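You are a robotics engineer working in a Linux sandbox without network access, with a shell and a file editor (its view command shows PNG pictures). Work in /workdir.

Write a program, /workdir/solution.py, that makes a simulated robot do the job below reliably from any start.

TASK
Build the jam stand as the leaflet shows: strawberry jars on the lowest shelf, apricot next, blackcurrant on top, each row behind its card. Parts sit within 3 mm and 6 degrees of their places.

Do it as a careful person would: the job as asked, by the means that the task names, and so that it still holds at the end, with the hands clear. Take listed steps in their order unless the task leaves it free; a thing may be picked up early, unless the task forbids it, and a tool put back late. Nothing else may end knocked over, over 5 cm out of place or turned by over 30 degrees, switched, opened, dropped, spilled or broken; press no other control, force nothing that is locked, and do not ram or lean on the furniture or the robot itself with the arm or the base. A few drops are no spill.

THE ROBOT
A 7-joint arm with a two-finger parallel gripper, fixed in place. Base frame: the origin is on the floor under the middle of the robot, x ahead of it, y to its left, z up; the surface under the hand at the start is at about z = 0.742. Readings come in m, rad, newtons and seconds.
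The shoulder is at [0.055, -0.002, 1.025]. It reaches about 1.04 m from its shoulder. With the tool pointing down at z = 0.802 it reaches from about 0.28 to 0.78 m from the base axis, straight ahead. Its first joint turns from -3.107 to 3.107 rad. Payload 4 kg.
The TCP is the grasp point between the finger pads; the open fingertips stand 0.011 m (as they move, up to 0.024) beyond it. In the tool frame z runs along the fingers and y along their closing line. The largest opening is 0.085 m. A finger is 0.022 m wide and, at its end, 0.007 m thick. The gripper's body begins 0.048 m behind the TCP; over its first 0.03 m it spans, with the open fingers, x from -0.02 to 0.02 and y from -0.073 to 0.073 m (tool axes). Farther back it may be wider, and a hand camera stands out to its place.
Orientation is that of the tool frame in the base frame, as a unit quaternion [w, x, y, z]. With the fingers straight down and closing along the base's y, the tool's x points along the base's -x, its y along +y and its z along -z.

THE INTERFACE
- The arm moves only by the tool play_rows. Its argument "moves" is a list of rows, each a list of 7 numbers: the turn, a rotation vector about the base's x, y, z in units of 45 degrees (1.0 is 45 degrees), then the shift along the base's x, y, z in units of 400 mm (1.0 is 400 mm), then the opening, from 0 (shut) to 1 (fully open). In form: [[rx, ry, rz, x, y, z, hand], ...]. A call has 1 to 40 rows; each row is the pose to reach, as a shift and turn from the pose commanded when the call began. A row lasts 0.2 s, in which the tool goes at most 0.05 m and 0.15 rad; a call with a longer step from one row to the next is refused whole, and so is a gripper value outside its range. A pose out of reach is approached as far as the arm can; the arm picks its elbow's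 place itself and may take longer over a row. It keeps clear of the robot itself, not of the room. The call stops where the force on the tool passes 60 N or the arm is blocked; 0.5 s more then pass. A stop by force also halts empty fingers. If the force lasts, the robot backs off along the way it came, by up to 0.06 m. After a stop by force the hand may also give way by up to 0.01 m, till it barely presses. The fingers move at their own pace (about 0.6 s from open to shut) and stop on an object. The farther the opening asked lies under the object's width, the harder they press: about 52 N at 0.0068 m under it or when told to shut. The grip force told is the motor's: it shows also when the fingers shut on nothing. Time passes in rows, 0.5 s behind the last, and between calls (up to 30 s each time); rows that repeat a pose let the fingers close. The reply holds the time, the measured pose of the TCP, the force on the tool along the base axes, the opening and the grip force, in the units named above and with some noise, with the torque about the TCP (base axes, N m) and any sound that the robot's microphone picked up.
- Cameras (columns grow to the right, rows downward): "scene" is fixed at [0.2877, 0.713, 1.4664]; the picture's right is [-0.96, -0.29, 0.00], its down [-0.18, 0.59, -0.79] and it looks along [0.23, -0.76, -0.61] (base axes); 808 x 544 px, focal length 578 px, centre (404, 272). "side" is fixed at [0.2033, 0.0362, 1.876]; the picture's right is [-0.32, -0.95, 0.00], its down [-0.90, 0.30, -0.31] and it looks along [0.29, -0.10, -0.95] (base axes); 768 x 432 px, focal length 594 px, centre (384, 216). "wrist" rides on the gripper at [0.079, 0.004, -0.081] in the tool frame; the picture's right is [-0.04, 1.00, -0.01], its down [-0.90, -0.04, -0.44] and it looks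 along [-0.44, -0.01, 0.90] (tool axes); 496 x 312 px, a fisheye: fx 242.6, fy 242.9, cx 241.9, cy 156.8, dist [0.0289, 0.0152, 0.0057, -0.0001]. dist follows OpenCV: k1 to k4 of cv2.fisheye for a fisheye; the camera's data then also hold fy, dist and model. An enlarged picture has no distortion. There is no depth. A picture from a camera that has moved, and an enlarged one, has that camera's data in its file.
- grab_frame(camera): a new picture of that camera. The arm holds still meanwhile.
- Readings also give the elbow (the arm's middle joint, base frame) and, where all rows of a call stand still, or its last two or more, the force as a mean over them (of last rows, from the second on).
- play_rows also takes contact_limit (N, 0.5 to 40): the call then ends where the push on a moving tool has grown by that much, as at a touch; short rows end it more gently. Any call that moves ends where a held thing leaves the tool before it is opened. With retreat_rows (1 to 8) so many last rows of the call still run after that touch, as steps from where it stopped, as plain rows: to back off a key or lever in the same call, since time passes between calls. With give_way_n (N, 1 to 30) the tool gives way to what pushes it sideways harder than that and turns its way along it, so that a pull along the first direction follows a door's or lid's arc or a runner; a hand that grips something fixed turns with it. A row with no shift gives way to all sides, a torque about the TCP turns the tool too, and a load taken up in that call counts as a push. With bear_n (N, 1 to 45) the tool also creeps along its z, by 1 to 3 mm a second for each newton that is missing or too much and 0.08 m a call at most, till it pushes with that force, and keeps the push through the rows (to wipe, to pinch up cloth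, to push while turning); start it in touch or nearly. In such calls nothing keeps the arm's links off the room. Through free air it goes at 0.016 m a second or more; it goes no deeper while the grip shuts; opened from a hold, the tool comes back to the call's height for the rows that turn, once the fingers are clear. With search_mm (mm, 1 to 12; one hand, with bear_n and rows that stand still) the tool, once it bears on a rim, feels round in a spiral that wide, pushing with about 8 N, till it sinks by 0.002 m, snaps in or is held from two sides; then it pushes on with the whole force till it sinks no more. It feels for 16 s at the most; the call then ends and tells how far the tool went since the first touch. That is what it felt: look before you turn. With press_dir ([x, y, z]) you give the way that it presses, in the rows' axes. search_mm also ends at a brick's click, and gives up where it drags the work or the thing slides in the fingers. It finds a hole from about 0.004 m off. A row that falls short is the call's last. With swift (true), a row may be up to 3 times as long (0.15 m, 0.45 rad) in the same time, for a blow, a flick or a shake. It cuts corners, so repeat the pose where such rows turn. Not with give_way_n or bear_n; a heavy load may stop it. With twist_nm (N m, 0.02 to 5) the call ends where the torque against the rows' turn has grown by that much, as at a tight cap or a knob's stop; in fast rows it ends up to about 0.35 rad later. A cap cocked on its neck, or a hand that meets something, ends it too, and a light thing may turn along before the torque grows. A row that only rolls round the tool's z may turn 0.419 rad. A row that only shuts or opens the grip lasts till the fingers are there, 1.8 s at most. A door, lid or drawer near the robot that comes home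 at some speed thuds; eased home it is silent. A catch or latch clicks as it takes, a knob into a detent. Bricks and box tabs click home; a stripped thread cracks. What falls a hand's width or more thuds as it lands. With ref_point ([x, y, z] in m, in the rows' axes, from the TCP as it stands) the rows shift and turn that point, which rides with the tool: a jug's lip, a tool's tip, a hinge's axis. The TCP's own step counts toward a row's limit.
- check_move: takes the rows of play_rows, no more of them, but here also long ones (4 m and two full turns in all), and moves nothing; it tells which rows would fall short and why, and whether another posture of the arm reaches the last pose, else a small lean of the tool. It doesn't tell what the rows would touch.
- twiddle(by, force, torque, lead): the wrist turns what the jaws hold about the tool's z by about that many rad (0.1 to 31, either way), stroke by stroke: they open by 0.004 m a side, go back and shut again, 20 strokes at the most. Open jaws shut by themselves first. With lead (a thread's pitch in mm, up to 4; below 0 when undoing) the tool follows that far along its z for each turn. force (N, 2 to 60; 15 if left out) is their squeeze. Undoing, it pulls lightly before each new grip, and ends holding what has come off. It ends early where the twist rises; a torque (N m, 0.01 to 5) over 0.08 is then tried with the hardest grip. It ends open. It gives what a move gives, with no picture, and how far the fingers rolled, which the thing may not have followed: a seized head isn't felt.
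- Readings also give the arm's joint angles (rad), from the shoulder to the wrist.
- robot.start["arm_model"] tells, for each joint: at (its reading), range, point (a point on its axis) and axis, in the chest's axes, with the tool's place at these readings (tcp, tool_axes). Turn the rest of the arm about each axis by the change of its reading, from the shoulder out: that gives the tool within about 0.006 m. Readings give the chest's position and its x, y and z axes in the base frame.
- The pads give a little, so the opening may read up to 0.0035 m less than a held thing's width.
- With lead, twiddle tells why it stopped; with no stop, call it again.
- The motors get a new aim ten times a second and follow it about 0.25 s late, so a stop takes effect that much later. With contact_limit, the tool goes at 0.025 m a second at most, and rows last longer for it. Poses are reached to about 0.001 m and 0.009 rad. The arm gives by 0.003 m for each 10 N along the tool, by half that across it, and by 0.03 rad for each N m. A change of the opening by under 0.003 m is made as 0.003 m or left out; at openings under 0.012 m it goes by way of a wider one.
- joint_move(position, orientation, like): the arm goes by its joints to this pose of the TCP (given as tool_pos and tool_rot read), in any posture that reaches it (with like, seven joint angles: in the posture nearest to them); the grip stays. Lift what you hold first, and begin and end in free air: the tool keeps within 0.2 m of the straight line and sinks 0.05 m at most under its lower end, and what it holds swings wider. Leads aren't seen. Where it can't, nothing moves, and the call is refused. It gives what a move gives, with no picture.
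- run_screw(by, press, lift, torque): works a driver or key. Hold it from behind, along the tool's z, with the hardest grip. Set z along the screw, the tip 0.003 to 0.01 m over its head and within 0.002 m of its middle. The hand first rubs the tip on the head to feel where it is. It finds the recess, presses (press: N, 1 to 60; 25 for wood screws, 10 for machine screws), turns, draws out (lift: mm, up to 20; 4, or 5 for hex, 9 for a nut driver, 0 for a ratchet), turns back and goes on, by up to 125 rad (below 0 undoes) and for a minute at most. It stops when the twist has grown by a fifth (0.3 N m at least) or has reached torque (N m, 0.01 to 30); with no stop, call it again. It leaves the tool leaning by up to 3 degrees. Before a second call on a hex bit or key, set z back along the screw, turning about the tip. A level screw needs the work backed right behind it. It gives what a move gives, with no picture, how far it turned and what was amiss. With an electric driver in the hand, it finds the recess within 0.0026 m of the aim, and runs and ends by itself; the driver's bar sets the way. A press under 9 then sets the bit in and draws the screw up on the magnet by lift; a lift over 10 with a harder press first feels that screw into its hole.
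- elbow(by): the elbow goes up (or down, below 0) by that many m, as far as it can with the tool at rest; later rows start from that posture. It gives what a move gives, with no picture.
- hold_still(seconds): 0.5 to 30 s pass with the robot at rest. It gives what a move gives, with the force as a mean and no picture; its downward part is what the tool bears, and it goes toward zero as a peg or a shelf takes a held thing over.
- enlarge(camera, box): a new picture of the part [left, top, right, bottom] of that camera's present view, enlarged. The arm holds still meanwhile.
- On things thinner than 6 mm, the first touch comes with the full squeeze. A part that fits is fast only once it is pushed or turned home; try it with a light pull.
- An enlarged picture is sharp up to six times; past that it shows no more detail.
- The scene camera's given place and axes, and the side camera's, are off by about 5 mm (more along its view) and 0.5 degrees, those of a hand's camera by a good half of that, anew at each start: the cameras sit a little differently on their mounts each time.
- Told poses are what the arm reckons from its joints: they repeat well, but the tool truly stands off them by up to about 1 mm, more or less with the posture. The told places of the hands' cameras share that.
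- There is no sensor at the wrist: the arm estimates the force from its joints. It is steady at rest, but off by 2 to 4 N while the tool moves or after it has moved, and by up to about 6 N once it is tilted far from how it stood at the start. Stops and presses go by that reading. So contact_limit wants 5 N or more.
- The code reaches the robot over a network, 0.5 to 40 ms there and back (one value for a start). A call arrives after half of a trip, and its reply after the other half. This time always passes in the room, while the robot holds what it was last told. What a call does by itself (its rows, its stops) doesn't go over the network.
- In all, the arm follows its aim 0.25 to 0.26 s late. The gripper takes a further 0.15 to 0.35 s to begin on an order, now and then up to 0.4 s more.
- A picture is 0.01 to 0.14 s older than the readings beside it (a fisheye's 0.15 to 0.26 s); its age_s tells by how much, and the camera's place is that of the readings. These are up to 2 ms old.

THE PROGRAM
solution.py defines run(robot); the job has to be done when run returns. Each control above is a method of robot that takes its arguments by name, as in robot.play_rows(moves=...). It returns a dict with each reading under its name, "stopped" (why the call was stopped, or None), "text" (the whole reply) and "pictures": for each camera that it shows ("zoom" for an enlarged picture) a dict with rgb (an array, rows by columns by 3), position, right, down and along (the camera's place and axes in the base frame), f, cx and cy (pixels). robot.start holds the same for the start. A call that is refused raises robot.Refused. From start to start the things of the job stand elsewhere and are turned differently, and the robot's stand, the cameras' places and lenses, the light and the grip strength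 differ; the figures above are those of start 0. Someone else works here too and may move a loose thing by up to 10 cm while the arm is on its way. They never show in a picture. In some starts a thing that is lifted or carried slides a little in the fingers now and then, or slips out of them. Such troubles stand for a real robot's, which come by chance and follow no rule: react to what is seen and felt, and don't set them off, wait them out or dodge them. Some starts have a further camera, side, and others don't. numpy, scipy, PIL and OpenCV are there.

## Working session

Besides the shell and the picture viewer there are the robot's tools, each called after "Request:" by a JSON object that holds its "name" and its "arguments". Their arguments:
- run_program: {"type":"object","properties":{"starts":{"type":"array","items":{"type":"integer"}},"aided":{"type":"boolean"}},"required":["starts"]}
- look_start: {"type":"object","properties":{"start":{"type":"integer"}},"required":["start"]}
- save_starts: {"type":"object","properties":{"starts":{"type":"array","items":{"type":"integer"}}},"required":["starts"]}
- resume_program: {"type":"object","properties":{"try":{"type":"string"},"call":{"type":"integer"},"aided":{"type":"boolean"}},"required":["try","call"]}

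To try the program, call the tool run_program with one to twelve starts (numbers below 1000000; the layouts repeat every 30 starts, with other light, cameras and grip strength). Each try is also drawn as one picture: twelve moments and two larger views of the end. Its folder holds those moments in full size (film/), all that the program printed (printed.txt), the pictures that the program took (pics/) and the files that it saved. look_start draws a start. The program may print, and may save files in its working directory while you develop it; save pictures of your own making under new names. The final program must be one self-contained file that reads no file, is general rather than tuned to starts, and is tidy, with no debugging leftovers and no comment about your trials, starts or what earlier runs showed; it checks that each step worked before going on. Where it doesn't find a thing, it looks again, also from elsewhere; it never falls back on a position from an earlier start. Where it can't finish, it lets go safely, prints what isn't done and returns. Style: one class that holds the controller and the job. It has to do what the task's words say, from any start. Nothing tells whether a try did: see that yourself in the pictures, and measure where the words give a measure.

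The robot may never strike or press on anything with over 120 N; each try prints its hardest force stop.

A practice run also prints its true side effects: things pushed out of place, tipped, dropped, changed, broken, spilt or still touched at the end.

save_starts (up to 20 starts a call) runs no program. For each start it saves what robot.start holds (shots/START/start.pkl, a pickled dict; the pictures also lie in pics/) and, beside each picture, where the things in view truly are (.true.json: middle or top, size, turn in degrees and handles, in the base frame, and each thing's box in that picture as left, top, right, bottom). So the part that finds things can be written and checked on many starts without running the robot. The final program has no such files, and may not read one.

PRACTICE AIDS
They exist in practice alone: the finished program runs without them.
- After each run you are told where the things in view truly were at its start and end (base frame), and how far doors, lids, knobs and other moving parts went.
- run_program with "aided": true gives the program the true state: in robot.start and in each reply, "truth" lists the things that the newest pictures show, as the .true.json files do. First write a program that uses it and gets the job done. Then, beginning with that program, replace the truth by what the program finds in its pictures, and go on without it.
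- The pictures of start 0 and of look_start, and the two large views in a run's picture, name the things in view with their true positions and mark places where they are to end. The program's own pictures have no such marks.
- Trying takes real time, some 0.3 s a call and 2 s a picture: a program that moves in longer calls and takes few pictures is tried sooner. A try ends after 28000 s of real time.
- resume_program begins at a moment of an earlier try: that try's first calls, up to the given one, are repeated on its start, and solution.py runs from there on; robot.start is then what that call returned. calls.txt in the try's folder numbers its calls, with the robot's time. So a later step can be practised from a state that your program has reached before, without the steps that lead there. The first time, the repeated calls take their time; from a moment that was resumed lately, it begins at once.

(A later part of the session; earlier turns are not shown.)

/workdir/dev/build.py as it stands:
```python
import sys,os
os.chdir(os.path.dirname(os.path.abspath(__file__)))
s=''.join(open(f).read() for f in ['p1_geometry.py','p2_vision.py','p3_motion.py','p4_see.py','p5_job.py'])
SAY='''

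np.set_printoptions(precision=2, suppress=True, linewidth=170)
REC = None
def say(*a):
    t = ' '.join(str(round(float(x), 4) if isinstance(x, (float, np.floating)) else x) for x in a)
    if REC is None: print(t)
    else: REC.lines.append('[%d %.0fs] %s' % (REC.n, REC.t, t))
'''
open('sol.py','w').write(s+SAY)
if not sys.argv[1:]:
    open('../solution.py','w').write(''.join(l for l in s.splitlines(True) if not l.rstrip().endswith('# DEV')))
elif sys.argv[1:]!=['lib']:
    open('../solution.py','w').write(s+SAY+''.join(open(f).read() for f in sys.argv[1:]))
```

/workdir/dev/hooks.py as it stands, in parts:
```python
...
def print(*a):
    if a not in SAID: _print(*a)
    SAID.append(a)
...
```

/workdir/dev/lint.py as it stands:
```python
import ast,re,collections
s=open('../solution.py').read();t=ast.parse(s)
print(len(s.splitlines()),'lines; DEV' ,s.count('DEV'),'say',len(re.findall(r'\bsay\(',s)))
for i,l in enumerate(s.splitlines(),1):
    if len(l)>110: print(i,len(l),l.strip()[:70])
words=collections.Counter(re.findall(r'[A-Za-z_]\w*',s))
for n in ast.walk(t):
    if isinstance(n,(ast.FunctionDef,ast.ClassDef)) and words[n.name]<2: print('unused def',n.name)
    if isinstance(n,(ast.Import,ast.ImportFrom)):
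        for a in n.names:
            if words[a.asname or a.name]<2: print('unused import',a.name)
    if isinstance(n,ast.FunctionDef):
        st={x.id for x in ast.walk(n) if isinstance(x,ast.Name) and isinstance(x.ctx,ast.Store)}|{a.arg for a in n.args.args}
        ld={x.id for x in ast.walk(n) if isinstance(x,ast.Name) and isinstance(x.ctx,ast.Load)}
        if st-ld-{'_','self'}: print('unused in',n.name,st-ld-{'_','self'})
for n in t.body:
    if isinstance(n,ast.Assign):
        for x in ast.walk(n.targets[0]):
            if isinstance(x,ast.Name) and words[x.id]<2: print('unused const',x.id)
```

```bash
cd /workdir/dev; cp final_d.py ../solution.py; grep -A400 "post None" $(ls -d ../runs/*_start124 | tail -1)/trace.txt | grep -v "trim\|stop \|locate jar\|card" | cut -d' ' -f3- | tr -s ' ' | cut -c1-70 | head -90
```

```text
post None seat cost 4.87 [ 0. 0. 142.05] pitch 20
 locate rack 3 0.82 [ 0.05 -0.62 2.57]
 locate post 1 0.55 [ 0.68 1.23 -104.55]
 closed 12.9 12.9 [-1.23 -0.15 -0.15 2.94 -5.89 0.41]
 gauge 0.35 0.63 [ 0.8 0.01 -2.17 0.17 -0.06 0.06]
DROP pitch 0.06
 gauge 0.36 0.74 [-0.75 -0. 2.42 0.03 -0.22 0.01]
 locate base 18 0.69 [-0.22 0.38 0.9 ]
 poke (0.0, 0.0) err [ 5.45 1.47 25.86 -2.88 11.25 -2.27]
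 poke (0.0, -1.2) err [ 5.73 1.2 25.88 -5.95 16.18 -3.77]
 poke (0.0, 1.2) err [ 3.5 0.93 25.88 -3.75 15.58 -2.14]
 poke (-1.2, 0.0) err [ 4.84 1.28 25.77 3.89 13.52 -3.28]
 poke (0.0, -2.4) err [ 6.05 2.37 25.69 3.01 17.85 -3.15]
 gauge 0.67 0.67 [ 0. 0. -0. 0. 0. -0.]
 locate base 18 0.7 [ 0.14 -0.07 2.04]
 poke (0.0, 0.0) err [ 4.21 1.82 25.6 0.5 19.15 4.05]
 poke (0.0, -1.2) err [ 4.52 1.75 25.6 0.5 19.15 4.05]
 poke (0.0, 1.2) err [ 2.25 1.94 25.8 0.42 18.85 3.53]
 poke (-1.2, 0.0) err [ 3.47 0.07 25.7 0.42 18.85 3.53]
 poke (0.0, -2.4) err [ 6.49 1.75 25.7 0.5 19.15 4.05]
 poke (0.0, 2.4) err [ 1.58 1.99 25.6 0.42 18.85 3.53]
 poke (1.2, 0.0) err [ 4.1 2.37 25.6 -1.48 19.37 3.81]
 poke (0.0, -3.6) err [ 7.59 1.94 25.9 0.42 18.85 3.53]
 poke (0.0, 3.6) err [ 0.44 1.1 25.7 -4.2 18.07 2.27]
 poke (-1.2, -1.2) err [ 4.5 0.28 25.6 -1.48 19.37 3.81]
 poke (-1.2, 1.2) err [ 2.28 0.65 25.5 -1.48 19.37 3.81]
 gauge 0.47 0.47 [ 0.09 0. -0.29 0. -0. -0. ]
 locate base 18 0.69 [-0.37 0.21 -1.26]
 poke (0.0, 0.0) err [ 3.51 1.36 25.99 -7.28 16.54 -0.44]
 poke (0.0, -1.2) err [ 5.16 0.83 25.88 -7.8 14.63 -0.37]
 poke (0.0, 1.2) err [ 2.3 0.88 25.68 -7.8 14.63 -0.37]
 poke (-1.2, 0.0) err [ 2.97 0.26 25.78 -7.8 14.63 -0.37]
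 poke (0.0, -2.4) err [ 5.78 1.52 26.09 -9.7 15.15 -0.08]
 poke (0.0, 2.4) err [ 1.54 1.85 25.99 -6.92 16.76 1.98]
 poke (1.2, 0.0) err [ 4.09 2.68 25.8 -8.83 17.27 2.27]
 poke (0.0, -3.6) err [ 6.56 1.95 25.91 -8.31 19.18 2.19]
 poke (0.0, 3.6) err [ 0.08 1.87 26. -9.18 17.05 -0.16]
 poke (-1.2, -1.2) err [ 4.26 0.6 26. -8.83 17.27 2.27]
 poke (-1.2, 1.2) err [ 1.91 0.8 25.82 -8.43 20.95 -2.22]
 poke (0.0, -4.8) err [ 8.92 2.15 25.79 -5.01 16.24 1.7 ]
 poke (0.0, 4.8) err [-1.78 2.8 25.81 -1.55 21.44 1.18]
 poke (1.2, -1.2) err [ 5.79 2.42 25.87 -3.98 13.6 -0.94]
 poke (1.2, 1.2) err [ 2.3 2.32 25.59 -5.01 16.24 1.7 ]
 poke (0.0, -6.0) err [ 9.67 1.04 25.6 -4.49 18.14 1.62]
 poke (0.0, 6.0) err [ 0.12 1.12 25.58 -7.8 14.63 -0.37]
 poke (-1.2, -2.4) err [ 7.41 -0.65 25.87 -8.83 10.82 -0.21]
 poke (-1.2, 2.4) err [ 2.37 0.37 25.78 -5.89 14.11 -0.65]
 poke (0.0, -7.2) err [11.11 1.08 25.79 -7.28 16.54 -0.44]
 poke (0.0, 7.2) err [-1.26 1.61 25.7 -6.69 18.74 -0. ]
 poke (1.2, -2.4) err [ 5.74 1.79 25.69 -7.28 16.54 -0.44]
 poke (1.2, 2.4) err [ 1.29 1.94 25.78 -7.8 14.63 -0.37]
 poke (0.0, -8.4) err [11.82 0.31 25.79 -7.28 16.54 -0.44]
 poke (0.0, 8.4) err [-2.23 1.16 25.62 -8.08 21.17 0.2 ]
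 poke (-2.4, 0.0) err [ 1.85 1.14 25.48 0.36 14.47 -1.58]
 poke (-1.2, -3.6) err [ 8.09 -0.55 25.56 -4.73 9.7 1.13]
 poke (-1.2, 3.6) err [ 4.39 0.16 25.77 -3.85 11.82 3.48]
 poke (0.0, -9.6) err [17.6 2.1 25.77 -1.14 13.13 5.03]
 poke (0.0, 9.6) err [ 5.38 0.11 10.19 -6.63 16.67 3.89]
 poke (1.2, -3.6) err [ 8.13 1.84 25.76 -12.13 26.67 5.24]
 poke (1.2, 3.6) err [ 1.63 1.46 25.35 -14.55 25.28 5.6 ]
 poke (2.4, 0.0) err [ 5.49 3.11 25.12 -9.41 21.52 4.3 ]
 poke (0.0, -10.8) err [ 16.02 1.15 25.84 -10.8 23.94 4.51]
 poke (0.0, 10.8) err [-5.31 1.36 32.47 -9.46 30.05 2.89]
 poke (-1.2, -4.8) err [ 9.66 0.12 26.78 -7.15 14.77 3.97]
 poke (-1.2, 4.8) err [-0.41 0.5 26.7 -6.12 18.58 3.81]
 poke (1.2, -4.8) err [ 9.45 2.07 26.97 -8.26 10.66 3.6 ]
 poke (1.2, 4.8) err [-0.42 2.82 26.7 -4.21 18.06 3.53]
 poke (-1.2, -6.0) err [11.19 0.36 26.67 -7.67 12.86 4.05]
 poke (-1.2, 6.0) err [ 3.07 0.74 26.48 -7.15 14.77 3.97]
 poke (1.2, -6.0) err [10.79 1.8 26.89 -4.73 16.16 3.61]
 poke (1.2, 6.0) err [-0.85 1.89 26.5 -2.99 19.48 -4.98]
 poke (-2.4, -1.2) err [ 5.05 -2.76 26.99 -7.85 16.7 -4.26]
 poke (-2.4, 1.2) err [ 2.12 -3.46 26.6 -5.42 18.09 -4.62]
 poke (2.4, -1.2) err [ 3.21 0.11 5.71 -2.47 21.38 -5.06]
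 unwind [ 0.79 0.35 0.05 0.99 -0.02 1.8 0.02]
 locate base 18 0.73 [-0.23 0.04 2.4 ]
 locate post 1 0.63 [ 0.65 -0.57 124.02]
post None seat cost 1.74 [ 0. 0. 142.05] pitch 10
 locate rack 2 0.84 [ 0.44 -0.14 0.27]
 locate post 1 0.7 [ 0.42 -0.1 0. ]
 closed 12.9 12.9 [-0.49 -0.27 -0.8 0.25 2.83 1.6 ]
 gauge 0.59 0.59 [ 0. 0. 0. -0. -0. -0.]
DROP pitch -0.045
 gauge 0.47 0.63 [-0.15 0.01 -1.1 0.33 0.15 -0.05]
 locate base 19 0.84 [-0.18 -0.29 -3.21]
 poke (0.0, 0.0) err [ 0.1 0.06 26.8 2.31 -0.28 5.44]
 poke (0.0, -1.2) err [ 1.01 0.3 26.8 4.29 -0.03 5.57]
 poke (0.0, 1.2) err [-1.42 -0.03 26.8 2.31 -0.28 5.44]
 poke (-1.2, 0.0) err [-0.21 -1.37 26.8 4.29 -0.03 5.57]
 poke (0.0, -2.4) err [ 1.85 0.1 26.9 2.31 -0.28 5.44]
```

```bash
cd /workdir/dev; f=../runs/046_start124/trace.txt; grep -A8 "DROP pitch 0.06" $f | grep "trim\|stop"| cut -d' ' -f3- | tr -s ' ' | cut -c1-130; grep -A400 "DROP pitch -0.045" $f | grep -v "trim\|stop \|locate\|card" | cut -d' ' -f3- | tr -s ' ' | cut -c1-46 | tail -n +8 | head -40 | tr '\n' ';'
```

```text
 stop [-8.34 -7.77 6.1 5.14 -4.67 -2.92]
 trim [ 8.36 -2.59 9.51 -0.13 -0.76 -0.39] [ 8.67 -2.27 9.6 ]
 stop [ -6.49 -6.65 4.67 7.92 -13.05 0.55]
 trim [ 7.03 -2.95 6.23 -0.18 -1.51 -0.34] [ 6.37 -2.59 6.04]
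 stop [-4.2 -4.79 1.69 4.9 -9.45 -0.1 ]
 stop stopped in row 30: the force on the tool changed by as much [-0.2 0. 4.3 -1.03 3.82 0.16]
 gauge 0.5 0.51 [ 0.11 0. 0.86 0.36 0.02 -0.05; poke (0.0, 0.0) err [-0.3 0.33 26.03 3.92 -0.; poke (0.0, -1.2) err [ 1.12 -0.13 25.83 1.94 ; poke (0.0, 1.2) err [-1.49 0.53 25.83 3.92 -0; poke (-1.2, 0.0) err [ 0.08 -1.13 26.13 3.92 ; poke (0.0, -2.4) err [ 2.1 0.23 25.73 3.92 -0; poke (0.0, 2.4) err [-2.8 0.39 26.13 3.92 -0.; poke (1.2, 0.0) err [-0.05 1.73 25.93 3.92 -0; poke (0.0, -3.6) err [ 4.21 -0.46 25.73 1.94 ; poke (0.0, 3.6) err [-3.98 0.18 26.03 3.92 -0; poke (-1.2, -1.2) err [ 1.27 -1.85 25.93 1.94; poke (-1.2, 1.2) err [-1.16 -1.14 26.13 3.92 ; gauge 0.52 0.52 [ 0.01 -0. 0.1 -0. 0. -0. ]; poke (0.0, 0.0) err [ 0.24 -0.07 25.93 4.46 -; poke (0.0, -1.2) err [ 1.69 -0.1 25.83 4.46 -; poke (0.0, 1.2) err [-1.16 -0.44 25.83 2.48 -; poke (-1.2, 0.0) err [ 0.13 -1.24 25.93 4.46 ; poke (0.0, -2.4) err [ 1.88 -0.57 25.63 2.48 ; poke (0.0, 2.4) err [-2.12 0.24 26.13 4.46 -0; poke (1.2, 0.0) err [-0.37 0.9 25.73 2.48 -0.; poke (0.0, -3.6) err [ 3.57 -0.33 25.53 2.48 ; poke (0.0, 3.6) err [-3.12 0.15 25.83 4.99 0.; poke (-1.2, -1.2) err [ 1.38 -0.84 25.63 4.99; poke (-1.2, 1.2) err [-1.08 -1.49 25.73 3.01 ; poke (0.0, -4.8) err [ 4.67 -0.39 25.43 4.99 ; poke (0.0, 4.8) err [-4.75 0.44 25.93 4.99 0.; poke (1.2, -1.2) err [ 1.05 1.03 25.63 3.01 -; poke (1.2, 1.2) err [-1.07 1.41 25.73 4.99 0.; poke (0.0, -6.0) err [ 5.9 0.04 25.53 4.99 0.; poke (0.0, 6.0) err [-6.33 0.02 26.03 3.01 -0; poke (-1.2, -2.4) err [ 2.26 -1.44 25.63 4.99; poke (-1.2, 2.4) err [-2.79 -0.7 25.93 4.99 0; poke (0.0, -7.2) err [ 7.51 -0.16 25.33 4.99 ; poke (0.0, 7.2) err [-7.58 0.21 26.03 4.99 0.; poke (1.2, -2.4) err [ 2.4 0.77 25.73 4.99 0.; poke (1.2, 2.4) err [-2.47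 1.04 26.03 3.01 -0; poke (0.0, -8.4) err [ 0.53 0.28 0.03 3.01 -0;sign None seat cost 2.67 [ 0. 0. 32.28] pitch ; closed 23.4 23.2 [ 0.44 0.48 -0.04 0.77 0.54 ; gauge 0.89 0.89 [-0. -0. -0. 0. 0. 0.];
```

```bash
cd /workdir/dev; python3 build.py; python3 lint.py; cp ../solution.py final_f.py; mkdir -p old8; cp p?_*.py old8/; awk 'length>110' final_f.py | wc -l
```

```text
1606 lines; DEV 0 say 0
unused def __init__
0
```

Request:
{"name": "run_program", "arguments": {"starts": [142,143,144,145,146,147,148,149,150,151,154,158]}}

```text
start 142: the simulator could not run this start; take another

start 143: the simulator could not run this start; take another

start 144: the simulator could not run this start; take another

start 145: the simulator could not run this start; take another

start 146: the simulator could not run this start; take another

start 147: the simulator could not run this start; take another

start 148: the simulator could not run this start; take another

start 149: the simulator could not run this start; take another

start 150: the simulator could not run this start; take another

start 151: the simulator could not run this start; take another

start 154: the simulator could not run this start; take another

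start 158: the simulator could not run this start; take another
```

```bash
cd /workdir; df -h . /tmp | cat; du -sh runs shots; free -g; ls runs | tail -4; python3 -c "import solution; print(solution.run)"; ps aux --sort=-%cpu | head -4 | cut -c1-150; rm -rf __pycache__
```

```text
Filesystem      Size  Used Avail Use% Mounted on
/dev/vda        252G  7.8G   74G  10% /
/dev/vda        252G  7.8G   74G  10% /
5.8G	runs
128M	shots
               total        used        free      shared  buff/cache   available
Mem:               3           0           3           0           0           3
Swap:              0           0           0
047_start150
047_start151
047_start154
047_start158
<function run at 0x7f5960d7a840>
USER       PID %CPU %MEM    VSZ   RSS TTY      STAT START   TIME COMMAND
root        53  0.6  0.0      0     0 ?        S    Jan04  11:00 [kswapd0]
root      5305  0.4  0.0      0     0 ?        I    13:59   1:56 [kdamond.0]
```

```bash
cd /workdir; ls -la runs/047_start142 runs/047_start158; cmp solution.py dev/final_f.py && echo f
```

```text
runs/047_start142:
total 116
drwxr-xr-x   4 agent agent  4096 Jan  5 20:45 .
drwxr-xr-x 161 agent agent  4096 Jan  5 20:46 ..
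drwxr-xr-x   2 agent agent 20480 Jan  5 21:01 .link
drwxr-xr-x   2 agent agent  4096 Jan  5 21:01 pics
-rw-r--r--   1 agent agent    61 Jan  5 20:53 printed.txt
-rw-r--r--   1 agent agent 81551 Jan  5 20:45 solution.py

runs/047_start158:
total 112
drwxr-xr-x   4 agent agent  4096 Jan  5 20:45 .
drwxr-xr-x 161 agent agent  4096 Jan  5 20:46 ..
drwxr-xr-x   2 agent agent 20480 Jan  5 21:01 .link
drwxr-xr-x   2 agent agent  4096 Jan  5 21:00 pics
-rw-r--r--   1 agent agent     0 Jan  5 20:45 printed.txt
-rw-r--r--   1 agent agent 81551 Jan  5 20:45 solution.py
f
```

Request:
{"name": "run_program", "arguments": {"starts": [152,153]}}

```text
start 152: the program ran to its end; ended at 843 s after 529 calls; force stops 0; side effects: none; picture: runs/048_start152/film.png
truly, at the start (base frame, m): jam stand base middle [0.502, -0.14, 0.754], turned 159.0 degrees; stepped side middle [0.245, -0.113, 0.789], turned 170.0 degrees; sign post middle [0.531, -0.343, 0.832], turned -14.0 degrees; stepped side middle [0.317, -0.102, 0.789], turned 161.0 degrees; sign post middle [0.535, -0.396, 0.832], turned -39.0 degrees; jar shelf middle [0.351, 0.242, 0.745], turned -98.0 degrees; flavour card middle [0.522, -0.524, 0.764], turned 95.0 degrees; strawberry jam jar middle [0.376, -0.505, 0.758], turned -91.0 degrees; strawberry jam jar middle [0.308, -0.435, 0.758], turned -82.0 degrees; strawberry jam jar middle [0.354, -0.359, 0.758], turned -158.0 degrees; jar shelf middle [0.418, 0.16, 0.745], turned -99.0 degrees; flavour card middle [0.516, -0.457, 0.764], turned 95.0 degrees; apricot jam jar middle [0.225, -0.393, 0.758], turned -64.0 degrees; apricot jam jar middle [0.25, -0.259, 0.758], turned -111.0 degrees; apricot jam jar middle [0.314, -0.285,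 0.758], turned -83.0 degrees; jar shelf middle [0.539, 0.136, 0.745], turned -116.0 degrees
truly, at the end (base frame, m): jam stand base middle [0.502, -0.14, 0.754], turned 159.0 degrees; stepped side middle [0.404, -0.094, 0.798], turned 159.0 degrees; sign post middle [0.535, -0.263, 0.835], turned -10.0 degrees; stepped side middle [0.606, -0.171, 0.798], turned 159.0 degrees; sign post middle [0.397, -0.211, 0.835], turned -34.0 degrees; jar shelf middle [0.505, -0.132, 0.814], turned 159.0 degrees; flavour card middle [0.536, -0.05, 0.796], turned -21.0 degrees; strawberry jam jar middle [0.464, -0.055, 0.804], turned -49.0 degrees; strawberry jam jar middle [0.526, -0.078, 0.804], turned -33.0 degrees; strawberry jam jar middle [0.586, -0.101, 0.804], turned -119.0 degrees; jar shelf middle [0.483, -0.192, 0.844], turned 160.0 degrees; flavour card middle [0.514, -0.11, 0.826], turned 159.0 degrees; apricot jam jar middle [0.503, -0.137, 0.833], turned -10.0 degrees; apricot jam jar middle [0.441, -0.114, 0.833], turned -72.0 degrees; apricot jam jar middle [0.565, -0.161, 0.833], turned -39.0 degrees; jar shelf middle [0.527, -0.073, 0.785], turned 159.0 degrees
Looking again: the jar is not in the hand as it should be.
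The jam stand is built.

start 153: the program ran to its end; ended at 811 s after 492 calls; force stops 0; side effects: none; picture: runs/048_start153/film.png
truly, at the start (base frame, m): jam stand base middle [0.497, 0.185, 0.756], turned -57.0 degrees; stepped side middle [0.316, 0.083, 0.792], turned -148.0 degrees; sign post middle [0.717, 0.074, 0.835], turned -163.0 degrees; stepped side middle [0.361, 0.112, 0.792], turned -143.0 degrees; sign post middle [0.748, 0.031, 0.835], turned 165.0 degrees; jar shelf middle [0.2, 0.296, 0.746], turned -60.0 degrees; flavour card middle [0.823, -0.033, 0.766], turned -54.0 degrees; strawberry jam jar middle [0.547, -0.097, 0.76], turned -60.0 degrees; strawberry jam jar middle [0.705, -0.095, 0.76], turned -10.0 degrees; strawberry jam jar middle [0.633, -0.049, 0.76], turned -70.0 degrees; jar shelf middle [0.252, 0.382, 0.746], turned -54.0 degrees; flavour card middle [0.805, -0.089, 0.766], turned -54.0 degrees; apricot jam jar middle [0.458, -0.076, 0.76], turned -39.0 degrees; apricot jam jar middle [0.665, -0.222, 0.76], turned -48.0 degrees; apricot jam jar middle [0.571, -0.196, 0.76], turned 157.0 degrees; jar shelf middle [0.346, 0.438, 0.746], turned -45.0 degrees
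truly, at the end (base frame, m): jam stand base middle [0.498, 0.185, 0.756], turned -57.0 degrees; stepped side middle [0.551, 0.088, 0.8], turned -57.0 degrees; sign post middle [0.545, 0.305, 0.839], turned -91.0 degrees; stepped side middle [0.431, 0.274, 0.8], turned -57.0 degrees; sign post middle [0.627, 0.179, 0.839], turned 177.0 degrees; jar shelf middle [0.545, 0.216, 0.847], turned -58.0 degrees; flavour card middle [0.418, 0.133, 0.799], turned -58.0 degrees; strawberry jam jar middle [0.479, 0.093, 0.806], turned -39.0 degrees; strawberry jam jar middle [0.442, 0.149, 0.806], turned 19.0 degrees; strawberry jam jar middle [0.407, 0.205, 0.806], turned -35.0 degrees; jar shelf middle [0.491, 0.18, 0.817], turned -57.0 degrees; flavour card middle [0.471, 0.166, 0.829], turned -57.0 degrees; apricot jam jar middle [0.532, 0.127, 0.836], turned -1.0 degrees; apricot jam jar middle [0.496, 0.183, 0.836], turned -5.0 degrees; apricot jam jar middle [0.46, 0.238, 0.836], turned -155.0 degrees; jar shelf middle [0.437, 0.146, 0.787], turned -57.0 degrees
The jam stand is built.
```

```bash
cd /workdir; for d in runs/047_*; do echo "$d $(ls $d/pics | grep -c zoom.png) $(cat $d/printed.txt | tr '\n' ' ')"; done
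```

```text
runs/047_start142 61 Looking again: the shelf is not in the hand as it should be. 
runs/047_start143 55 
runs/047_start144 55 Looking again: the jar is no longer where it was. 
runs/047_start145 55 
runs/047_start146 50 
runs/047_start147 46 Looking again: the shelf is not in the hand as it should be. Looking again: the shelf is not in the hand as it should be. 
runs/047_start148 58 Looking again: the jar is not in the hand as it should be. 
runs/047_start149 48 Looking again: the jar is no longer where it was. Looking again: the jar is not in the hand as it should be. 
runs/047_start150 67 Looking again: the side is not in the hand as it should be. Looking again: the shelf is not in the hand as it should be. 
runs/047_start151 53 
runs/047_start154 59 Looking again: the jar is not in the hand as it should be. 
runs/047_start158 52 
```

Request:
{"name": "run_program", "arguments": {"starts": [164,172,173,174,175,176,177,178,179,184]}}

```text
start 164: the program ran to its end; ended at 769 s after 463 calls; force stops 0; side effects: none; picture: runs/049_start164/film.png
truly, at the start (base frame, m): jam stand base middle [0.403, 0.504, 0.755], turned 69.0 degrees; stepped side middle [0.279, 0.248, 0.786], turned -119.0 degrees; sign post middle [0.661, 0.515, 0.825], turned 72.0 degrees; stepped side middle [0.265, 0.359, 0.786], turned -117.0 degrees; sign post middle [0.674, 0.469, 0.825], turned -130.0 degrees; jar shelf middle [0.044, 0.418, 0.746], turned -34.0 degrees; flavour card middle [0.685, 0.353, 0.763], turned 106.0 degrees; strawberry jam jar middle [0.477, 0.294, 0.759], turned 67.0 degrees; strawberry jam jar middle [0.429, 0.193, 0.759], turned 10.0 degrees; strawberry jam jar middle [0.598, 0.277, 0.759], turned 68.0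 degrees; jar shelf middle [0.098, 0.523, 0.746], turned -13.0 degrees; flavour card middle [0.668, 0.412, 0.763], turned 106.0 degrees; apricot jam jar middle [0.538, 0.199, 0.759], turned -13.0 degrees; apricot jam jar middle [0.598, 0.086, 0.759], turned -34.0 degrees; apricot jam jar middle [0.673, 0.136, 0.759], turned -48.0 degrees; jar shelf middle [0.115, 0.613, 0.746], turned -21.0 degrees
truly, at the end (base frame, m): jam stand base middle [0.403, 0.504, 0.755], turned 69.0 degrees; stepped side middle [0.446, 0.592, 0.794], turned 69.0 degrees; sign post middle [0.341, 0.599, 0.828], turned 170.0 degrees; stepped side middle [0.374, 0.411, 0.794], turned 69.0 degrees; sign post middle [0.293, 0.476, 0.828], turned -16.0 degrees; jar shelf middle [0.41, 0.502, 0.809], turned 69.0 degrees; flavour card middle [0.483, 0.472, 0.793], turned 69.0 degrees; strawberry jam jar middle [0.479, 0.538, 0.799], turned 88.0 degrees; strawberry jam jar middle [0.436, 0.428, 0.799], turned 35.0 degrees; strawberry jam jar middle [0.458, 0.483, 0.799], turned 91.0 degrees; jar shelf middle [0.463, 0.48, 0.782], turned 69.0 degrees; flavour card middle [0.431, 0.494, 0.819], turned -111.0 degrees; apricot jam jar middle [0.426, 0.558, 0.826], turned 35.0 degrees; apricot jam jar middle [0.405, 0.504, 0.826], turned 9.0 degrees; apricot jam jar middle [0.384, 0.449, 0.826], turned -11.0 degrees; jar shelf middle [0.358, 0.523, 0.835], turned 68.0 degrees
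The jam stand is built.

start 172: the program ran to its end; ended at 774 s after 480 calls; force stops 0; side effects: none; picture: runs/049_start172/film.png
truly, at the start (base frame, m): jam stand base middle [0.52, 0.026, 0.763], turned -66.0 degrees; stepped side middle [0.298, -0.025, 0.795], turned -179.0 degrees; sign post middle [0.634, -0.131, 0.833], turned 46.0 degrees; stepped side middle [0.339, -0.056, 0.795], turned -173.0 degrees; sign post middle [0.632, -0.178, 0.833], turned -160.0 degrees; jar shelf middle [0.285, 0.289, 0.755], turned -72.0 degrees; flavour card middle [0.61, -0.231, 0.772], turned -92.0 degrees; strawberry jam jar middle [0.482, -0.162, 0.767], turned 88.0 degrees; strawberry jam jar middle [0.522, -0.367, 0.767], turned -89.0 degrees; strawberry jam jar middle [0.358, -0.251, 0.767], turned -71.0 degrees; jar shelf middle [0.399, 0.248, 0.755], turned -79.0 degrees; flavour card middle [0.608, -0.292, 0.772], turned -92.0 degrees; apricot jam jar middle [0.368, -0.349, 0.767], turned -59.0 degrees; apricot jam jar middle [0.452, -0.255, 0.767], turned 45.0 degrees; apricot jam jar middle [0.44, -0.33, 0.767], turned -81.0 degrees; jar shelf middle [0.468, 0.32, 0.755], turned -82.0 degrees
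truly, at the end (base frame, m): jam stand base middle [0.52, 0.026, 0.763], turned -66.0 degrees; stepped side middle [0.474, 0.112, 0.802], turned -66.0 degrees; sign post middle [0.632, 0.004, 0.836], turned 58.0 degrees; stepped side middle [0.554, -0.066, 0.802], turned -66.0 degrees; sign post middle [0.578, 0.124, 0.836], turned -40.0 degrees; jar shelf middle [0.566, 0.046, 0.844], turned -66.0 degrees; flavour card middle [0.443, -0.008, 0.801], turned -66.0 degrees; strawberry jam jar middle [0.491, -0.05, 0.808], turned 55.0 degrees; strawberry jam jar middle [0.468, 0.003, 0.808], turned -61.0 degrees; strawberry jam jar middle [0.444, 0.056, 0.808], turned -21.0 degrees; jar shelf middle [0.515, 0.023, 0.817], turned -66.0 degrees; flavour card middle [0.495, 0.014, 0.828], turned -65.0 degrees; apricot jam jar middle [0.52, 0.026, 0.834], turned -10.0 degrees; apricot jam jar middle [0.496, 0.079, 0.834], turned 85.0 degrees; apricot jam jar middle [0.544, -0.028, 0.834], turned -39.0 degrees; jar shelf middle [0.463, 0.0, 0.791], turned -66.0 degrees
The jam stand is built.

start 173: the program ran to its end; ended at 804 s after 495 calls; force stops 0; side effects: none; picture: runs/049_start173/film.png
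truly, at the start (base frame, m): jam stand base middle [0.38, 0.389, 0.759], turned -38.0 degrees; stepped side middle [0.271, 0.225, 0.795], turned -136.0 degrees; sign post middle [0.629, 0.386, 0.839], turned -150.0 degrees; stepped side middle [0.28, 0.284, 0.795], turned -128.0 degrees; sign post middle [0.666, 0.347, 0.839], turned -29.0 degrees; jar shelf middle [0.051, 0.407, 0.75], turned -39.0 degrees; flavour card middle [0.691, 0.286, 0.769], turned 133.0 degrees; strawberry jam jar middle [0.409, 0.139, 0.764], turned 57.0 degrees; strawberry jam jar middle [0.466, 0.088, 0.764], turned -30.0 degrees; strawberry jam jar middle [0.572, 0.249, 0.764], turned -38.0 degrees; jar shelf middle [0.085, 0.51, 0.75], turned -49.0 degrees; flavour card middle [0.738, 0.236, 0.769], turned -47.0 degrees; apricot jam jar middle [0.602, 0.1, 0.764], turned -26.0 degrees; apricot jam jar middle [0.504, 0.257, 0.764], turned -49.0 degrees; apricot jam jar middle [0.674, 0.181, 0.764], turned -126.0 degrees; jar shelf middle [0.171, 0.592, 0.75], turned 130.0 degrees
truly, at the end (base frame, m): jam stand base middle [0.38, 0.389, 0.759], turned -38.0 degrees; stepped side middle [0.461, 0.313, 0.804], turned -38.0 degrees; sign post middle [0.505, 0.425, 0.842], turned -142.0 degrees; stepped side middle [0.287, 0.45, 0.804], turned -38.0 degrees; sign post middle [0.385, 0.519, 0.842], turned -6.0 degrees; jar shelf middle [0.374, 0.381, 0.821], turned -38.0 degrees; flavour card middle [0.318, 0.313, 0.802], turned 142.0 degrees; strawberry jam jar middle [0.337, 0.336, 0.81], turned 91.0 degrees; strawberry jam jar middle [0.285, 0.378, 0.81], turned 6.0 degrees; strawberry jam jar middle [0.391, 0.295, 0.81], turned -16.0 degrees; jar shelf middle [0.334, 0.331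, 0.791], turned -38.0 degrees; flavour card middle [0.359, 0.362, 0.833], turned -38.0 degrees; apricot jam jar middle [0.378, 0.386, 0.84], turned 15.0 degrees; apricot jam jar middle [0.429, 0.345, 0.84], turned 39.0 degrees; apricot jam jar middle [0.324, 0.428, 0.84], turned -83.0 degrees; jar shelf middle [0.414, 0.433, 0.851], turned -38.0 degrees
The jam stand is built.

start 174: the program ran to its end; ended at 783 s after 472 calls; force stops 0; side effects: none; picture: runs/049_start174/film.png
truly, at the start (base frame, m): jam stand base middle [0.552, 0.056, 0.756], turned -69.0 degrees; stepped side middle [0.283, 0.031, 0.79], turned -162.0 degrees; sign post middle [0.661, -0.085, 0.832], turned 117.0 degrees; stepped side middle [0.382, 0.062, 0.79], turned -162.0 degrees; sign post middle [0.685, -0.131, 0.832], turned 162.0 degrees; jar shelf middle [0.256, 0.307, 0.747], turned 100.0 degrees; flavour card middle [0.723, -0.251, 0.765], turned 118.0 degrees; strawberry jam jar middle [0.511, -0.152, 0.76], turned -91.0 degrees; strawberry jam jar middle [0.525, -0.221, 0.76], turned -39.0 degrees; strawberry jam jar middle [0.402, -0.242, 0.76], turned -88.0 degrees; jar shelf middle [0.355, 0.301, 0.747], turned -74.0 degrees; flavour card middle [0.747, -0.201, 0.765], turned 118.0 degrees; apricot jam jar middle [0.461, -0.367, 0.76], turned -49.0 degrees; apricot jam jar middle [0.432, -0.148, 0.76], turned -89.0 degrees; apricot jam jar middle [0.613, -0.297, 0.76], turned -66.0 degrees; jar shelf middle [0.442, 0.336, 0.747], turned -70.0 degrees
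truly, at the end (base frame, m): jam stand base middle [0.552, 0.056, 0.756], turned -69.0 degrees; stepped side middle [0.582, -0.045, 0.798], turned -69.0 degrees; sign post middle [0.672, 0.026, 0.835], turned 125.0 degrees; stepped side middle [0.507, 0.152, 0.798], turned -69.0 degrees; sign post middle [0.62, 0.16, 0.835], turned -129.0 degrees; jar shelf middle [0.602, 0.076, 0.843], turned -69.0 degrees; flavour card middle [0.466, 0.022, 0.797], turned 111.0 degrees; strawberry jam jar middle [0.47, 0.092, 0.804], turned -36.0 degrees; strawberry jam jar middle [0.515, -0.026, 0.804], turned 34.0 degrees; strawberry jam jar middle [0.493, 0.033, 0.804], turned -52.0 degrees; jar shelf middle [0.487, 0.031, 0.785], turned -69.0 degrees; flavour card middle [0.523, 0.045, 0.825], turned 111.0 degrees; apricot jam jar middle [0.551, 0.055, 0.833], turned -1.0 degrees; apricot jam jar middle [0.574, -0.005, 0.833], turned -63.0 degrees; apricot jam jar middle [0.528, 0.114, 0.833], turned -23.0 degrees; jar shelf middle [0.545, 0.053, 0.814], turned -69.0 degrees
The jam stand is built.

start 175: the program ran to its end; ended at 781 s after 483 calls; force stops 0; side effects: none; picture: runs/049_start175/film.png
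truly, at the start (base frame, m): jam stand base middle [0.478, 0.306, 0.762], turned -52.0 degrees; stepped side middle [0.278, 0.197, 0.797], turned -153.0 degrees; sign post middle [0.696, 0.253, 0.841], turned 41.0 degrees; stepped side middle [0.348, 0.184, 0.797], turned -151.0 degrees; sign post middle [0.72, 0.205, 0.841], turned 127.0 degrees; jar shelf middle [0.146, 0.462, 0.753], turned -60.0 degrees; flavour card middle [0.726, 0.14, 0.772], turned -63.0 degrees; strawberry jam jar middle [0.497, -0.102, 0.766], turned -64.0 degrees; strawberry jam jar middle [0.473, -0.029, 0.766], turned -35.0 degrees; strawberry jam jar middle [0.568, -0.063, 0.766], turned -66.0 degrees; jar shelf middle [0.236, 0.471, 0.753], turned -59.0 degrees; flavour card middle [0.757, 0.08, 0.772], turned -63.0 degrees; apricot jam jar middle [0.408, 0.041, 0.766], turned -59.0 degrees; apricot jam jar middle [0.47, 0.059, 0.766], turned 113.0 degrees; apricot jam jar middle [0.712, -0.002, 0.766], turned 37.0 degrees; jar shelf middle [0.307, 0.535, 0.753], turned -59.0 degrees
truly, at the end (base frame, m): jam stand base middle [0.478, 0.306, 0.762], turned -52.0 degrees; stepped side middle [0.404, 0.387, 0.806], turned -52.0 degrees; sign post middle [0.514, 0.429, 0.844], turned 7.0 degrees; stepped side middle [0.539, 0.215, 0.806], turned -52.0 degrees; sign post middle [0.606, 0.312, 0.844], turned 140.0 degrees; jar shelf middle [0.522, 0.34, 0.852], turned -52.0 degrees; flavour card middle [0.403, 0.247, 0.805], turned -52.0 degrees; strawberry jam jar middle [0.386, 0.318, 0.812], turned -11.0 degrees; strawberry jam jar middle [0.427, 0.266, 0.812], turned 0.0 degrees; strawberry jam jar middle [0.468, 0.214, 0.812], turned -26.0 degrees; jar shelf middle [0.472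, 0.301, 0.823], turned -52.0 degrees; flavour card middle [0.453, 0.287, 0.834], turned -52.0 degrees; apricot jam jar middle [0.517, 0.253, 0.842], turned -39.0 degrees; apricot jam jar middle [0.477, 0.305, 0.842], turned 141.0 degrees; apricot jam jar middle [0.437, 0.358, 0.842], turned 77.0 degrees; jar shelf middle [0.422, 0.262, 0.793], turned -52.0 degrees
The jam stand is built.

start 176: the program ran to its end; ended at 938 s after 508 calls; force stops 0; side effects: none; picture: runs/049_start176/film.png
truly, at the start (base frame, m): jam stand base middle [0.57, 0.502, 0.751], turned -143.0 degrees; stepped side middle [0.304, 0.304, 0.784], turned -136.0 degrees; sign post middle [0.695, 0.356, 0.824], turned 85.0 degrees; stepped side middle [0.415, 0.363, 0.784], turned -167.0 degrees; sign post middle [0.699, 0.306, 0.824], turned 84.0 degrees; jar shelf middle [0.174, 0.513, 0.742], turned -50.0 degrees; flavour card middle [0.686, 0.185, 0.76], turned 94.0 degrees; strawberry jam jar middle [0.474, 0.11, 0.755], turned -48.0 degrees; strawberry jam jar middle [0.698, 0.038, 0.755], turned 128.0 degrees; strawberry jam jar middle [0.604, 0.095, 0.755], turned -41.0 degrees; jar shelf middle [0.187, 0.627, 0.742], turned -44.0 degrees; flavour card middle [0.727, 0.22, 0.76], turned 94.0 degrees; apricot jam jar middle [0.52, 0.06, 0.755], turned -31.0 degrees; apricot jam jar middle [0.519, 0.297, 0.755], turned -28.0 degrees; apricot jam jar middle [0.623, 0.177, 0.755], turned -45.0 degrees; jar shelf middle [0.26, 0.672, 0.742], turned 131.0 degrees
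truly, at the end (base frame, m): jam stand base middle [0.57, 0.502, 0.751], turned -143.0 degrees; stepped side middle [0.484, 0.447, 0.792], turned -143.0 degrees; sign post middle [0.574, 0.382, 0.827], turned 132.0 degrees; stepped side middle [0.646, 0.571, 0.792], turned -143.0 degrees; sign post middle [0.685, 0.467, 0.827], turned 87.0 degrees; jar shelf middle [0.529, 0.556, 0.78], turned -143.0 degrees; flavour card middle [0.515, 0.573, 0.791], turned 37.0 degrees; strawberry jam jar middle [0.483, 0.514, 0.798], turned -12.0 degrees; strawberry jam jar middle [0.581, 0.588, 0.798], turned 165.0 degrees; strawberry jam jar middle [0.532, 0.551, 0.798], turned -1.0 degrees; jar shelf middle [0.565, 0.51, 0.808], turned -142.0 degrees; flavour card middle [0.551, 0.527, 0.818], turned 38.0 degrees; apricot jam jar middle [0.568, 0.505, 0.825], turned 3.0 degrees; apricot jam jar middle [0.521, 0.468, 0.825], turned -24.0 degrees; apricot jam jar middle [0.617, 0.542, 0.825], turned -21.0 degrees; jar shelf middle [0.602, 0.462, 0.835], turned -143.0 degrees
Looking again: the jar is no longer where it was.
The jam stand is built.

start 177: the program ran to its end; ended at 958 s after 560 calls; force stops 0; side effects: none; picture: runs/049_start177/film.png
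truly, at the start (base frame, m): jam stand base middle [0.464, 0.323, 0.753], turned 148.0 degrees; stepped side middle [0.331, 0.156, 0.786], turned -133.0 degrees; sign post middle [0.649, 0.263, 0.826], turned -47.0 degrees; stepped side middle [0.371, 0.173, 0.786], turned -135.0 degrees; sign post middle [0.68, 0.224, 0.826], turned -53.0 degrees; jar shelf middle [0.149, 0.335, 0.744], turned -46.0 degrees; flavour card middle [0.752, 0.169, 0.762], turned 129.0 degrees; strawberry jam jar middle [0.593, 0.062, 0.757], turned -61.0 degrees; strawberry jam jar middle [0.517, 0.105, 0.757], turned -9.0 degrees; strawberry jam jar middle [0.686, 0.065, 0.757], turned -42.0 degrees; jar shelf middle [0.179, 0.443, 0.744], turned -37.0 degrees; flavour card middle [0.737, 0.117, 0.762], turned 129.0 degrees; apricot jam jar middle [0.452, 0.046, 0.757], turned -121.0 degrees; apricot jam jar middle [0.575, 0.171, 0.757], turned -78.0 degrees; apricot jam jar middle [0.649, 0.108, 0.757], turned -52.0 degrees; jar shelf middle [0.249, 0.508, 0.744], turned -41.0 degrees
truly, at the end (base frame, m): jam stand base middle [0.464, 0.323, 0.753], turned 148.0 degrees; stepped side middle [0.555, 0.276, 0.794], turned 148.0 degrees; sign post middle [0.471, 0.204, 0.829], turned -88.0 degrees; stepped side middle [0.382, 0.385, 0.794], turned 148.0 degrees; sign post middle [0.353, 0.278, 0.829], turned -17.0 degrees; jar shelf middle [0.468, 0.331, 0.809], turned 148.0 degrees; flavour card middle [0.512, 0.4, 0.792], turned 148.0 degrees; strawberry jam jar middle [0.549, 0.344, 0.799], turned -30.0 degrees; strawberry jam jar middle [0.497, 0.377, 0.799], turned 20.0 degrees; strawberry jam jar middle [0.444, 0.41, 0.799], turned 33.0 degrees; jar shelf middle [0.5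, 0.381, 0.781], turned 148.0 degrees; flavour card middle [0.48, 0.35, 0.82], turned 148.0 degrees; apricot jam jar middle [0.464, 0.326, 0.827], turned -80.0 degrees; apricot jam jar middle [0.412, 0.358, 0.827], turned 1.0 degrees; apricot jam jar middle [0.517, 0.294, 0.827], turned -29.0 degrees; jar shelf middle [0.436, 0.28, 0.837], turned 148.0 degrees
Looking again: the jar is not in the hand as it should be.
Looking again: the jar is not in the hand as it should be.
The jam stand is built.

start 178: the program ran to its end; ended at 823 s after 499 calls; force stops 0; side effects: none; picture: runs/049_start178/film.png
truly, at the start (base frame, m): jam stand base middle [0.513, 0.035, 0.75], turned -90.0 degrees; stepped side middle [0.286, 0.018, 0.782], turned 176.0 degrees; sign post middle [0.567, -0.172, 0.821], turned 87.0 degrees; stepped side middle [0.354, 0.032, 0.782], turned 164.0 degrees; sign post middle [0.568, -0.22, 0.821], turned -137.0 degrees; jar shelf middle [0.32, 0.283, 0.741], turned -94.0 degrees; flavour card middle [0.548, -0.335, 0.759], turned 90.0 degrees; strawberry jam jar middle [0.435, -0.279, 0.754], turned -79.0 degrees; strawberry jam jar middle [0.349, -0.197, 0.754], turned -104.0 degrees; strawberry jam jar middle [0.477, -0.152, 0.754], turned -98.0 degrees; jar shelf middle [0.434, 0.29, 0.741], turned -86.0 degrees; flavour card middle [0.589, -0.304, 0.759], turned 90.0 degrees; apricot jam jar middle [0.259, -0.266, 0.754], turned -76.0 degrees; apricot jam jar middle [0.263, -0.34, 0.754], turned -121.0 degrees; apricot jam jar middle [0.438, -0.223, 0.754], turned -110.0 degrees; jar shelf middle [0.565, 0.298, 0.741], turned -87.0 degrees
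truly, at the end (base frame, m): jam stand base middle [0.512, 0.034, 0.75], turned -90.0 degrees; stepped side middle [0.505, -0.064, 0.789], turned -90.0 degrees; sign post middle [0.606, -0.032, 0.824], turned 102.0 degrees; stepped side middle [0.505, 0.133, 0.789], turned -90.0 degrees; sign post middle [0.606, 0.101, 0.824], turned -47.0 degrees; jar shelf middle [0.561, 0.034, 0.831], turned -90.0 degrees; flavour card middle [0.426, 0.034, 0.788], turned 90.0 degrees; strawberry jam jar middle [0.452, 0.034, 0.795], turned -21.0 degrees; strawberry jam jar middle [0.453, -0.025, 0.795], turned -47.0 degrees; strawberry jam jar middle [0.453, 0.094, 0.795], turned -27.0 degrees; jar shelf middle [0.505, 0.034, 0.805], turned -90.0 degrees; flavour card middle [0.483, 0.034, 0.815], turned 90.0 degrees; apricot jam jar middle [0.51, -0.025, 0.822], turned -32.0 degrees; apricot jam jar middle [0.51, 0.034, 0.822], turned -60.0 degrees; apricot jam jar middle [0.511, 0.093, 0.822], turned -63.0 degrees; jar shelf middle [0.447, 0.035, 0.778], turned -90.0 degrees
The jam stand is built.

start 179: the program ran to its end; ended at 1883 s after 787 calls; force stops 0; side effects: none; picture: runs/049_start179/film.png
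truly, at the start (base frame, m): jam stand base middle [0.396, 0.422, 0.752], turned -32.0 degrees; stepped side middle [0.281, 0.23, 0.786], turned -116.0 degrees; sign post middle [0.602, 0.486, 0.828], turned -37.0 degrees; stepped side middle [0.305, 0.27, 0.786], turned -112.0 degrees; sign post middle [0.635, 0.448, 0.828], turned -43.0 degrees; jar shelf middle [0.09, 0.366, 0.743], turned -33.0 degrees; flavour card middle [0.657, 0.389, 0.761], turned -49.0 degrees; strawberry jam jar middle [0.692, 0.213, 0.756], turned -33.0 degrees; strawberry jam jar middle [0.542, 0.332, 0.756], turned -108.0 degrees; strawberry jam jar middle [0.423, 0.202, 0.756], turned -44.0 degrees; jar shelf middle [0.108, 0.492, 0.743], turned -38.0 degrees; flavour card middle [0.701, 0.339, 0.761], turned 131.0 degrees; apricot jam jar middle [0.552, 0.159, 0.756], turned -44.0 degrees; apricot jam jar middle [0.569, 0.106, 0.756], turned -23.0 degrees; apricot jam jar middle [0.62, 0.154, 0.756], turned -12.0 degrees; jar shelf middle [0.146, 0.585, 0.743], turned -40.0 degrees
truly, at the end (base frame, m): jam stand base middle [0.396, 0.422, 0.752], turned -32.0 degrees; stepped side middle [0.301, 0.472, 0.795], turned -32.0 degrees; sign post middle [0.603, 0.489, 0.828], turned -29.0 degrees; stepped side middle [0.481, 0.36, 0.795], turned -32.0 degrees; sign post middle [0.642, 0.456, 0.828], turned -35.0 degrees; jar shelf middle [0.424, 0.468, 0.84], turned -32.0 degrees; flavour card middle [0.346, 0.344, 0.793], turned -32.0 degrees; strawberry jam jar middle [0.362, 0.368, 0.801], turned -2.0 degrees; strawberry jam jar middle [0.416, 0.335, 0.801], turned -25.0 degrees; strawberry jam jar middle [0.308, 0.403, 0.801], turned -19.0 degrees; jar shelf middle [0.392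, 0.416, 0.811], turned -32.0 degrees; flavour card middle [0.38, 0.396, 0.822], turned 148.0 degrees; apricot jam jar middle [0.449, 0.388, 0.829], turned -20.0 degrees; apricot jam jar middle [0.341, 0.455, 0.829], turned 87.0 degrees; apricot jam jar middle [0.394, 0.421, 0.829], turned 19.0 degrees; jar shelf middle [0.359, 0.363, 0.782], turned -32.0 degrees
Looking again: the card is not in the hand as it should be.
Looking again: the card is not in the hand as it should be.
Looking again: a card was not found.
Looking again: the hand could not get round the card.
Looking again: the hand could not get round the card.
Looking again: the hand could not get round the card.
Looking again: the hand could not get round the card.
Looking again: the hand could not get round the card.
Looking again: the hand could not get round the card.
Looking again: the hand could not get round the card.
Looking again: the hand could not get round the card.
Looking again: the hand could not get round the card.
Looking again: the hand could not get round the card.
Looking again: the hand could not get round the card.
Not done: blackcurrant card, post, post, sign

start 184: the program ran to its end; ended at 878 s after 523 calls; force stops 0; side effects: none; picture: runs/049_start184/film.png
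truly, at the start (base frame, m): jam stand base middle [0.52, 0.514, 0.752], turned -104.0 degrees; stepped side middle [0.311, 0.328, 0.788], turned -141.0 degrees; sign post middle [0.617, 0.344, 0.831], turned 137.0 degrees; stepped side middle [0.293, 0.237, 0.788], turned -135.0 degrees; sign post middle [0.663, 0.315, 0.831], turned -156.0 degrees; jar shelf middle [0.021, 0.421, 0.742], turned -40.0 degrees; flavour card middle [0.701, 0.262, 0.762], turned 147.0 degrees; strawberry jam jar middle [0.46, 0.156, 0.756], turned -24.0 degrees; strawberry jam jar middle [0.585, 0.001, 0.756], turned -16.0 degrees; strawberry jam jar middle [0.613, 0.228, 0.756], turned -34.0 degrees; jar shelf middle [0.096, 0.488, 0.742], turned -41.0 degrees; flavour card middle [0.756, 0.283, 0.762], turned 147.0 degrees; apricot jam jar middle [0.408, 0.116, 0.756], turned -47.0 degrees; apricot jam jar middle [0.481, 0.086, 0.756], turned -56.0 degrees; apricot jam jar middle [0.639, 0.066, 0.756], turned -33.0 degrees; jar shelf middle [0.251, 0.501, 0.742], turned 144.0 degrees
truly, at the end (base frame, m): jam stand base middle [0.52, 0.514, 0.752], turned -104.0 degrees; stepped side middle [0.539, 0.624, 0.796], turned -104.0 degrees; sign post middle [0.641, 0.561, 0.835], turned 140.0 degrees; stepped side middle [0.484, 0.409, 0.796], turned -104.0 degrees; sign post middle [0.604, 0.414, 0.835], turned -137.0 degrees; jar shelf middle [0.449, 0.533, 0.783], turned -104.0 degrees; flavour card middle [0.425, 0.539, 0.795], turned -105.0 degrees; strawberry jam jar middle [0.437, 0.467, 0.802], turned -31.0 degrees; strawberry jam jar middle [0.455, 0.531, 0.802], turned 44.0 degrees; strawberry jam jar middle [0.471, 0.596, 0.802], turned -1.0 degrees; jar shelf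 middle [0.512, 0.516, 0.813], turned -105.0 degrees; flavour card middle [0.488, 0.522, 0.825], turned -105.0 degrees; apricot jam jar middle [0.5, 0.451, 0.833], turned -30.0 degrees; apricot jam jar middle [0.533, 0.58, 0.833], turned -4.0 degrees; apricot jam jar middle [0.517, 0.515, 0.833], turned 9.0 degrees; jar shelf middle [0.574, 0.501, 0.843], turned -104.0 degrees
The jam stand is built.
```

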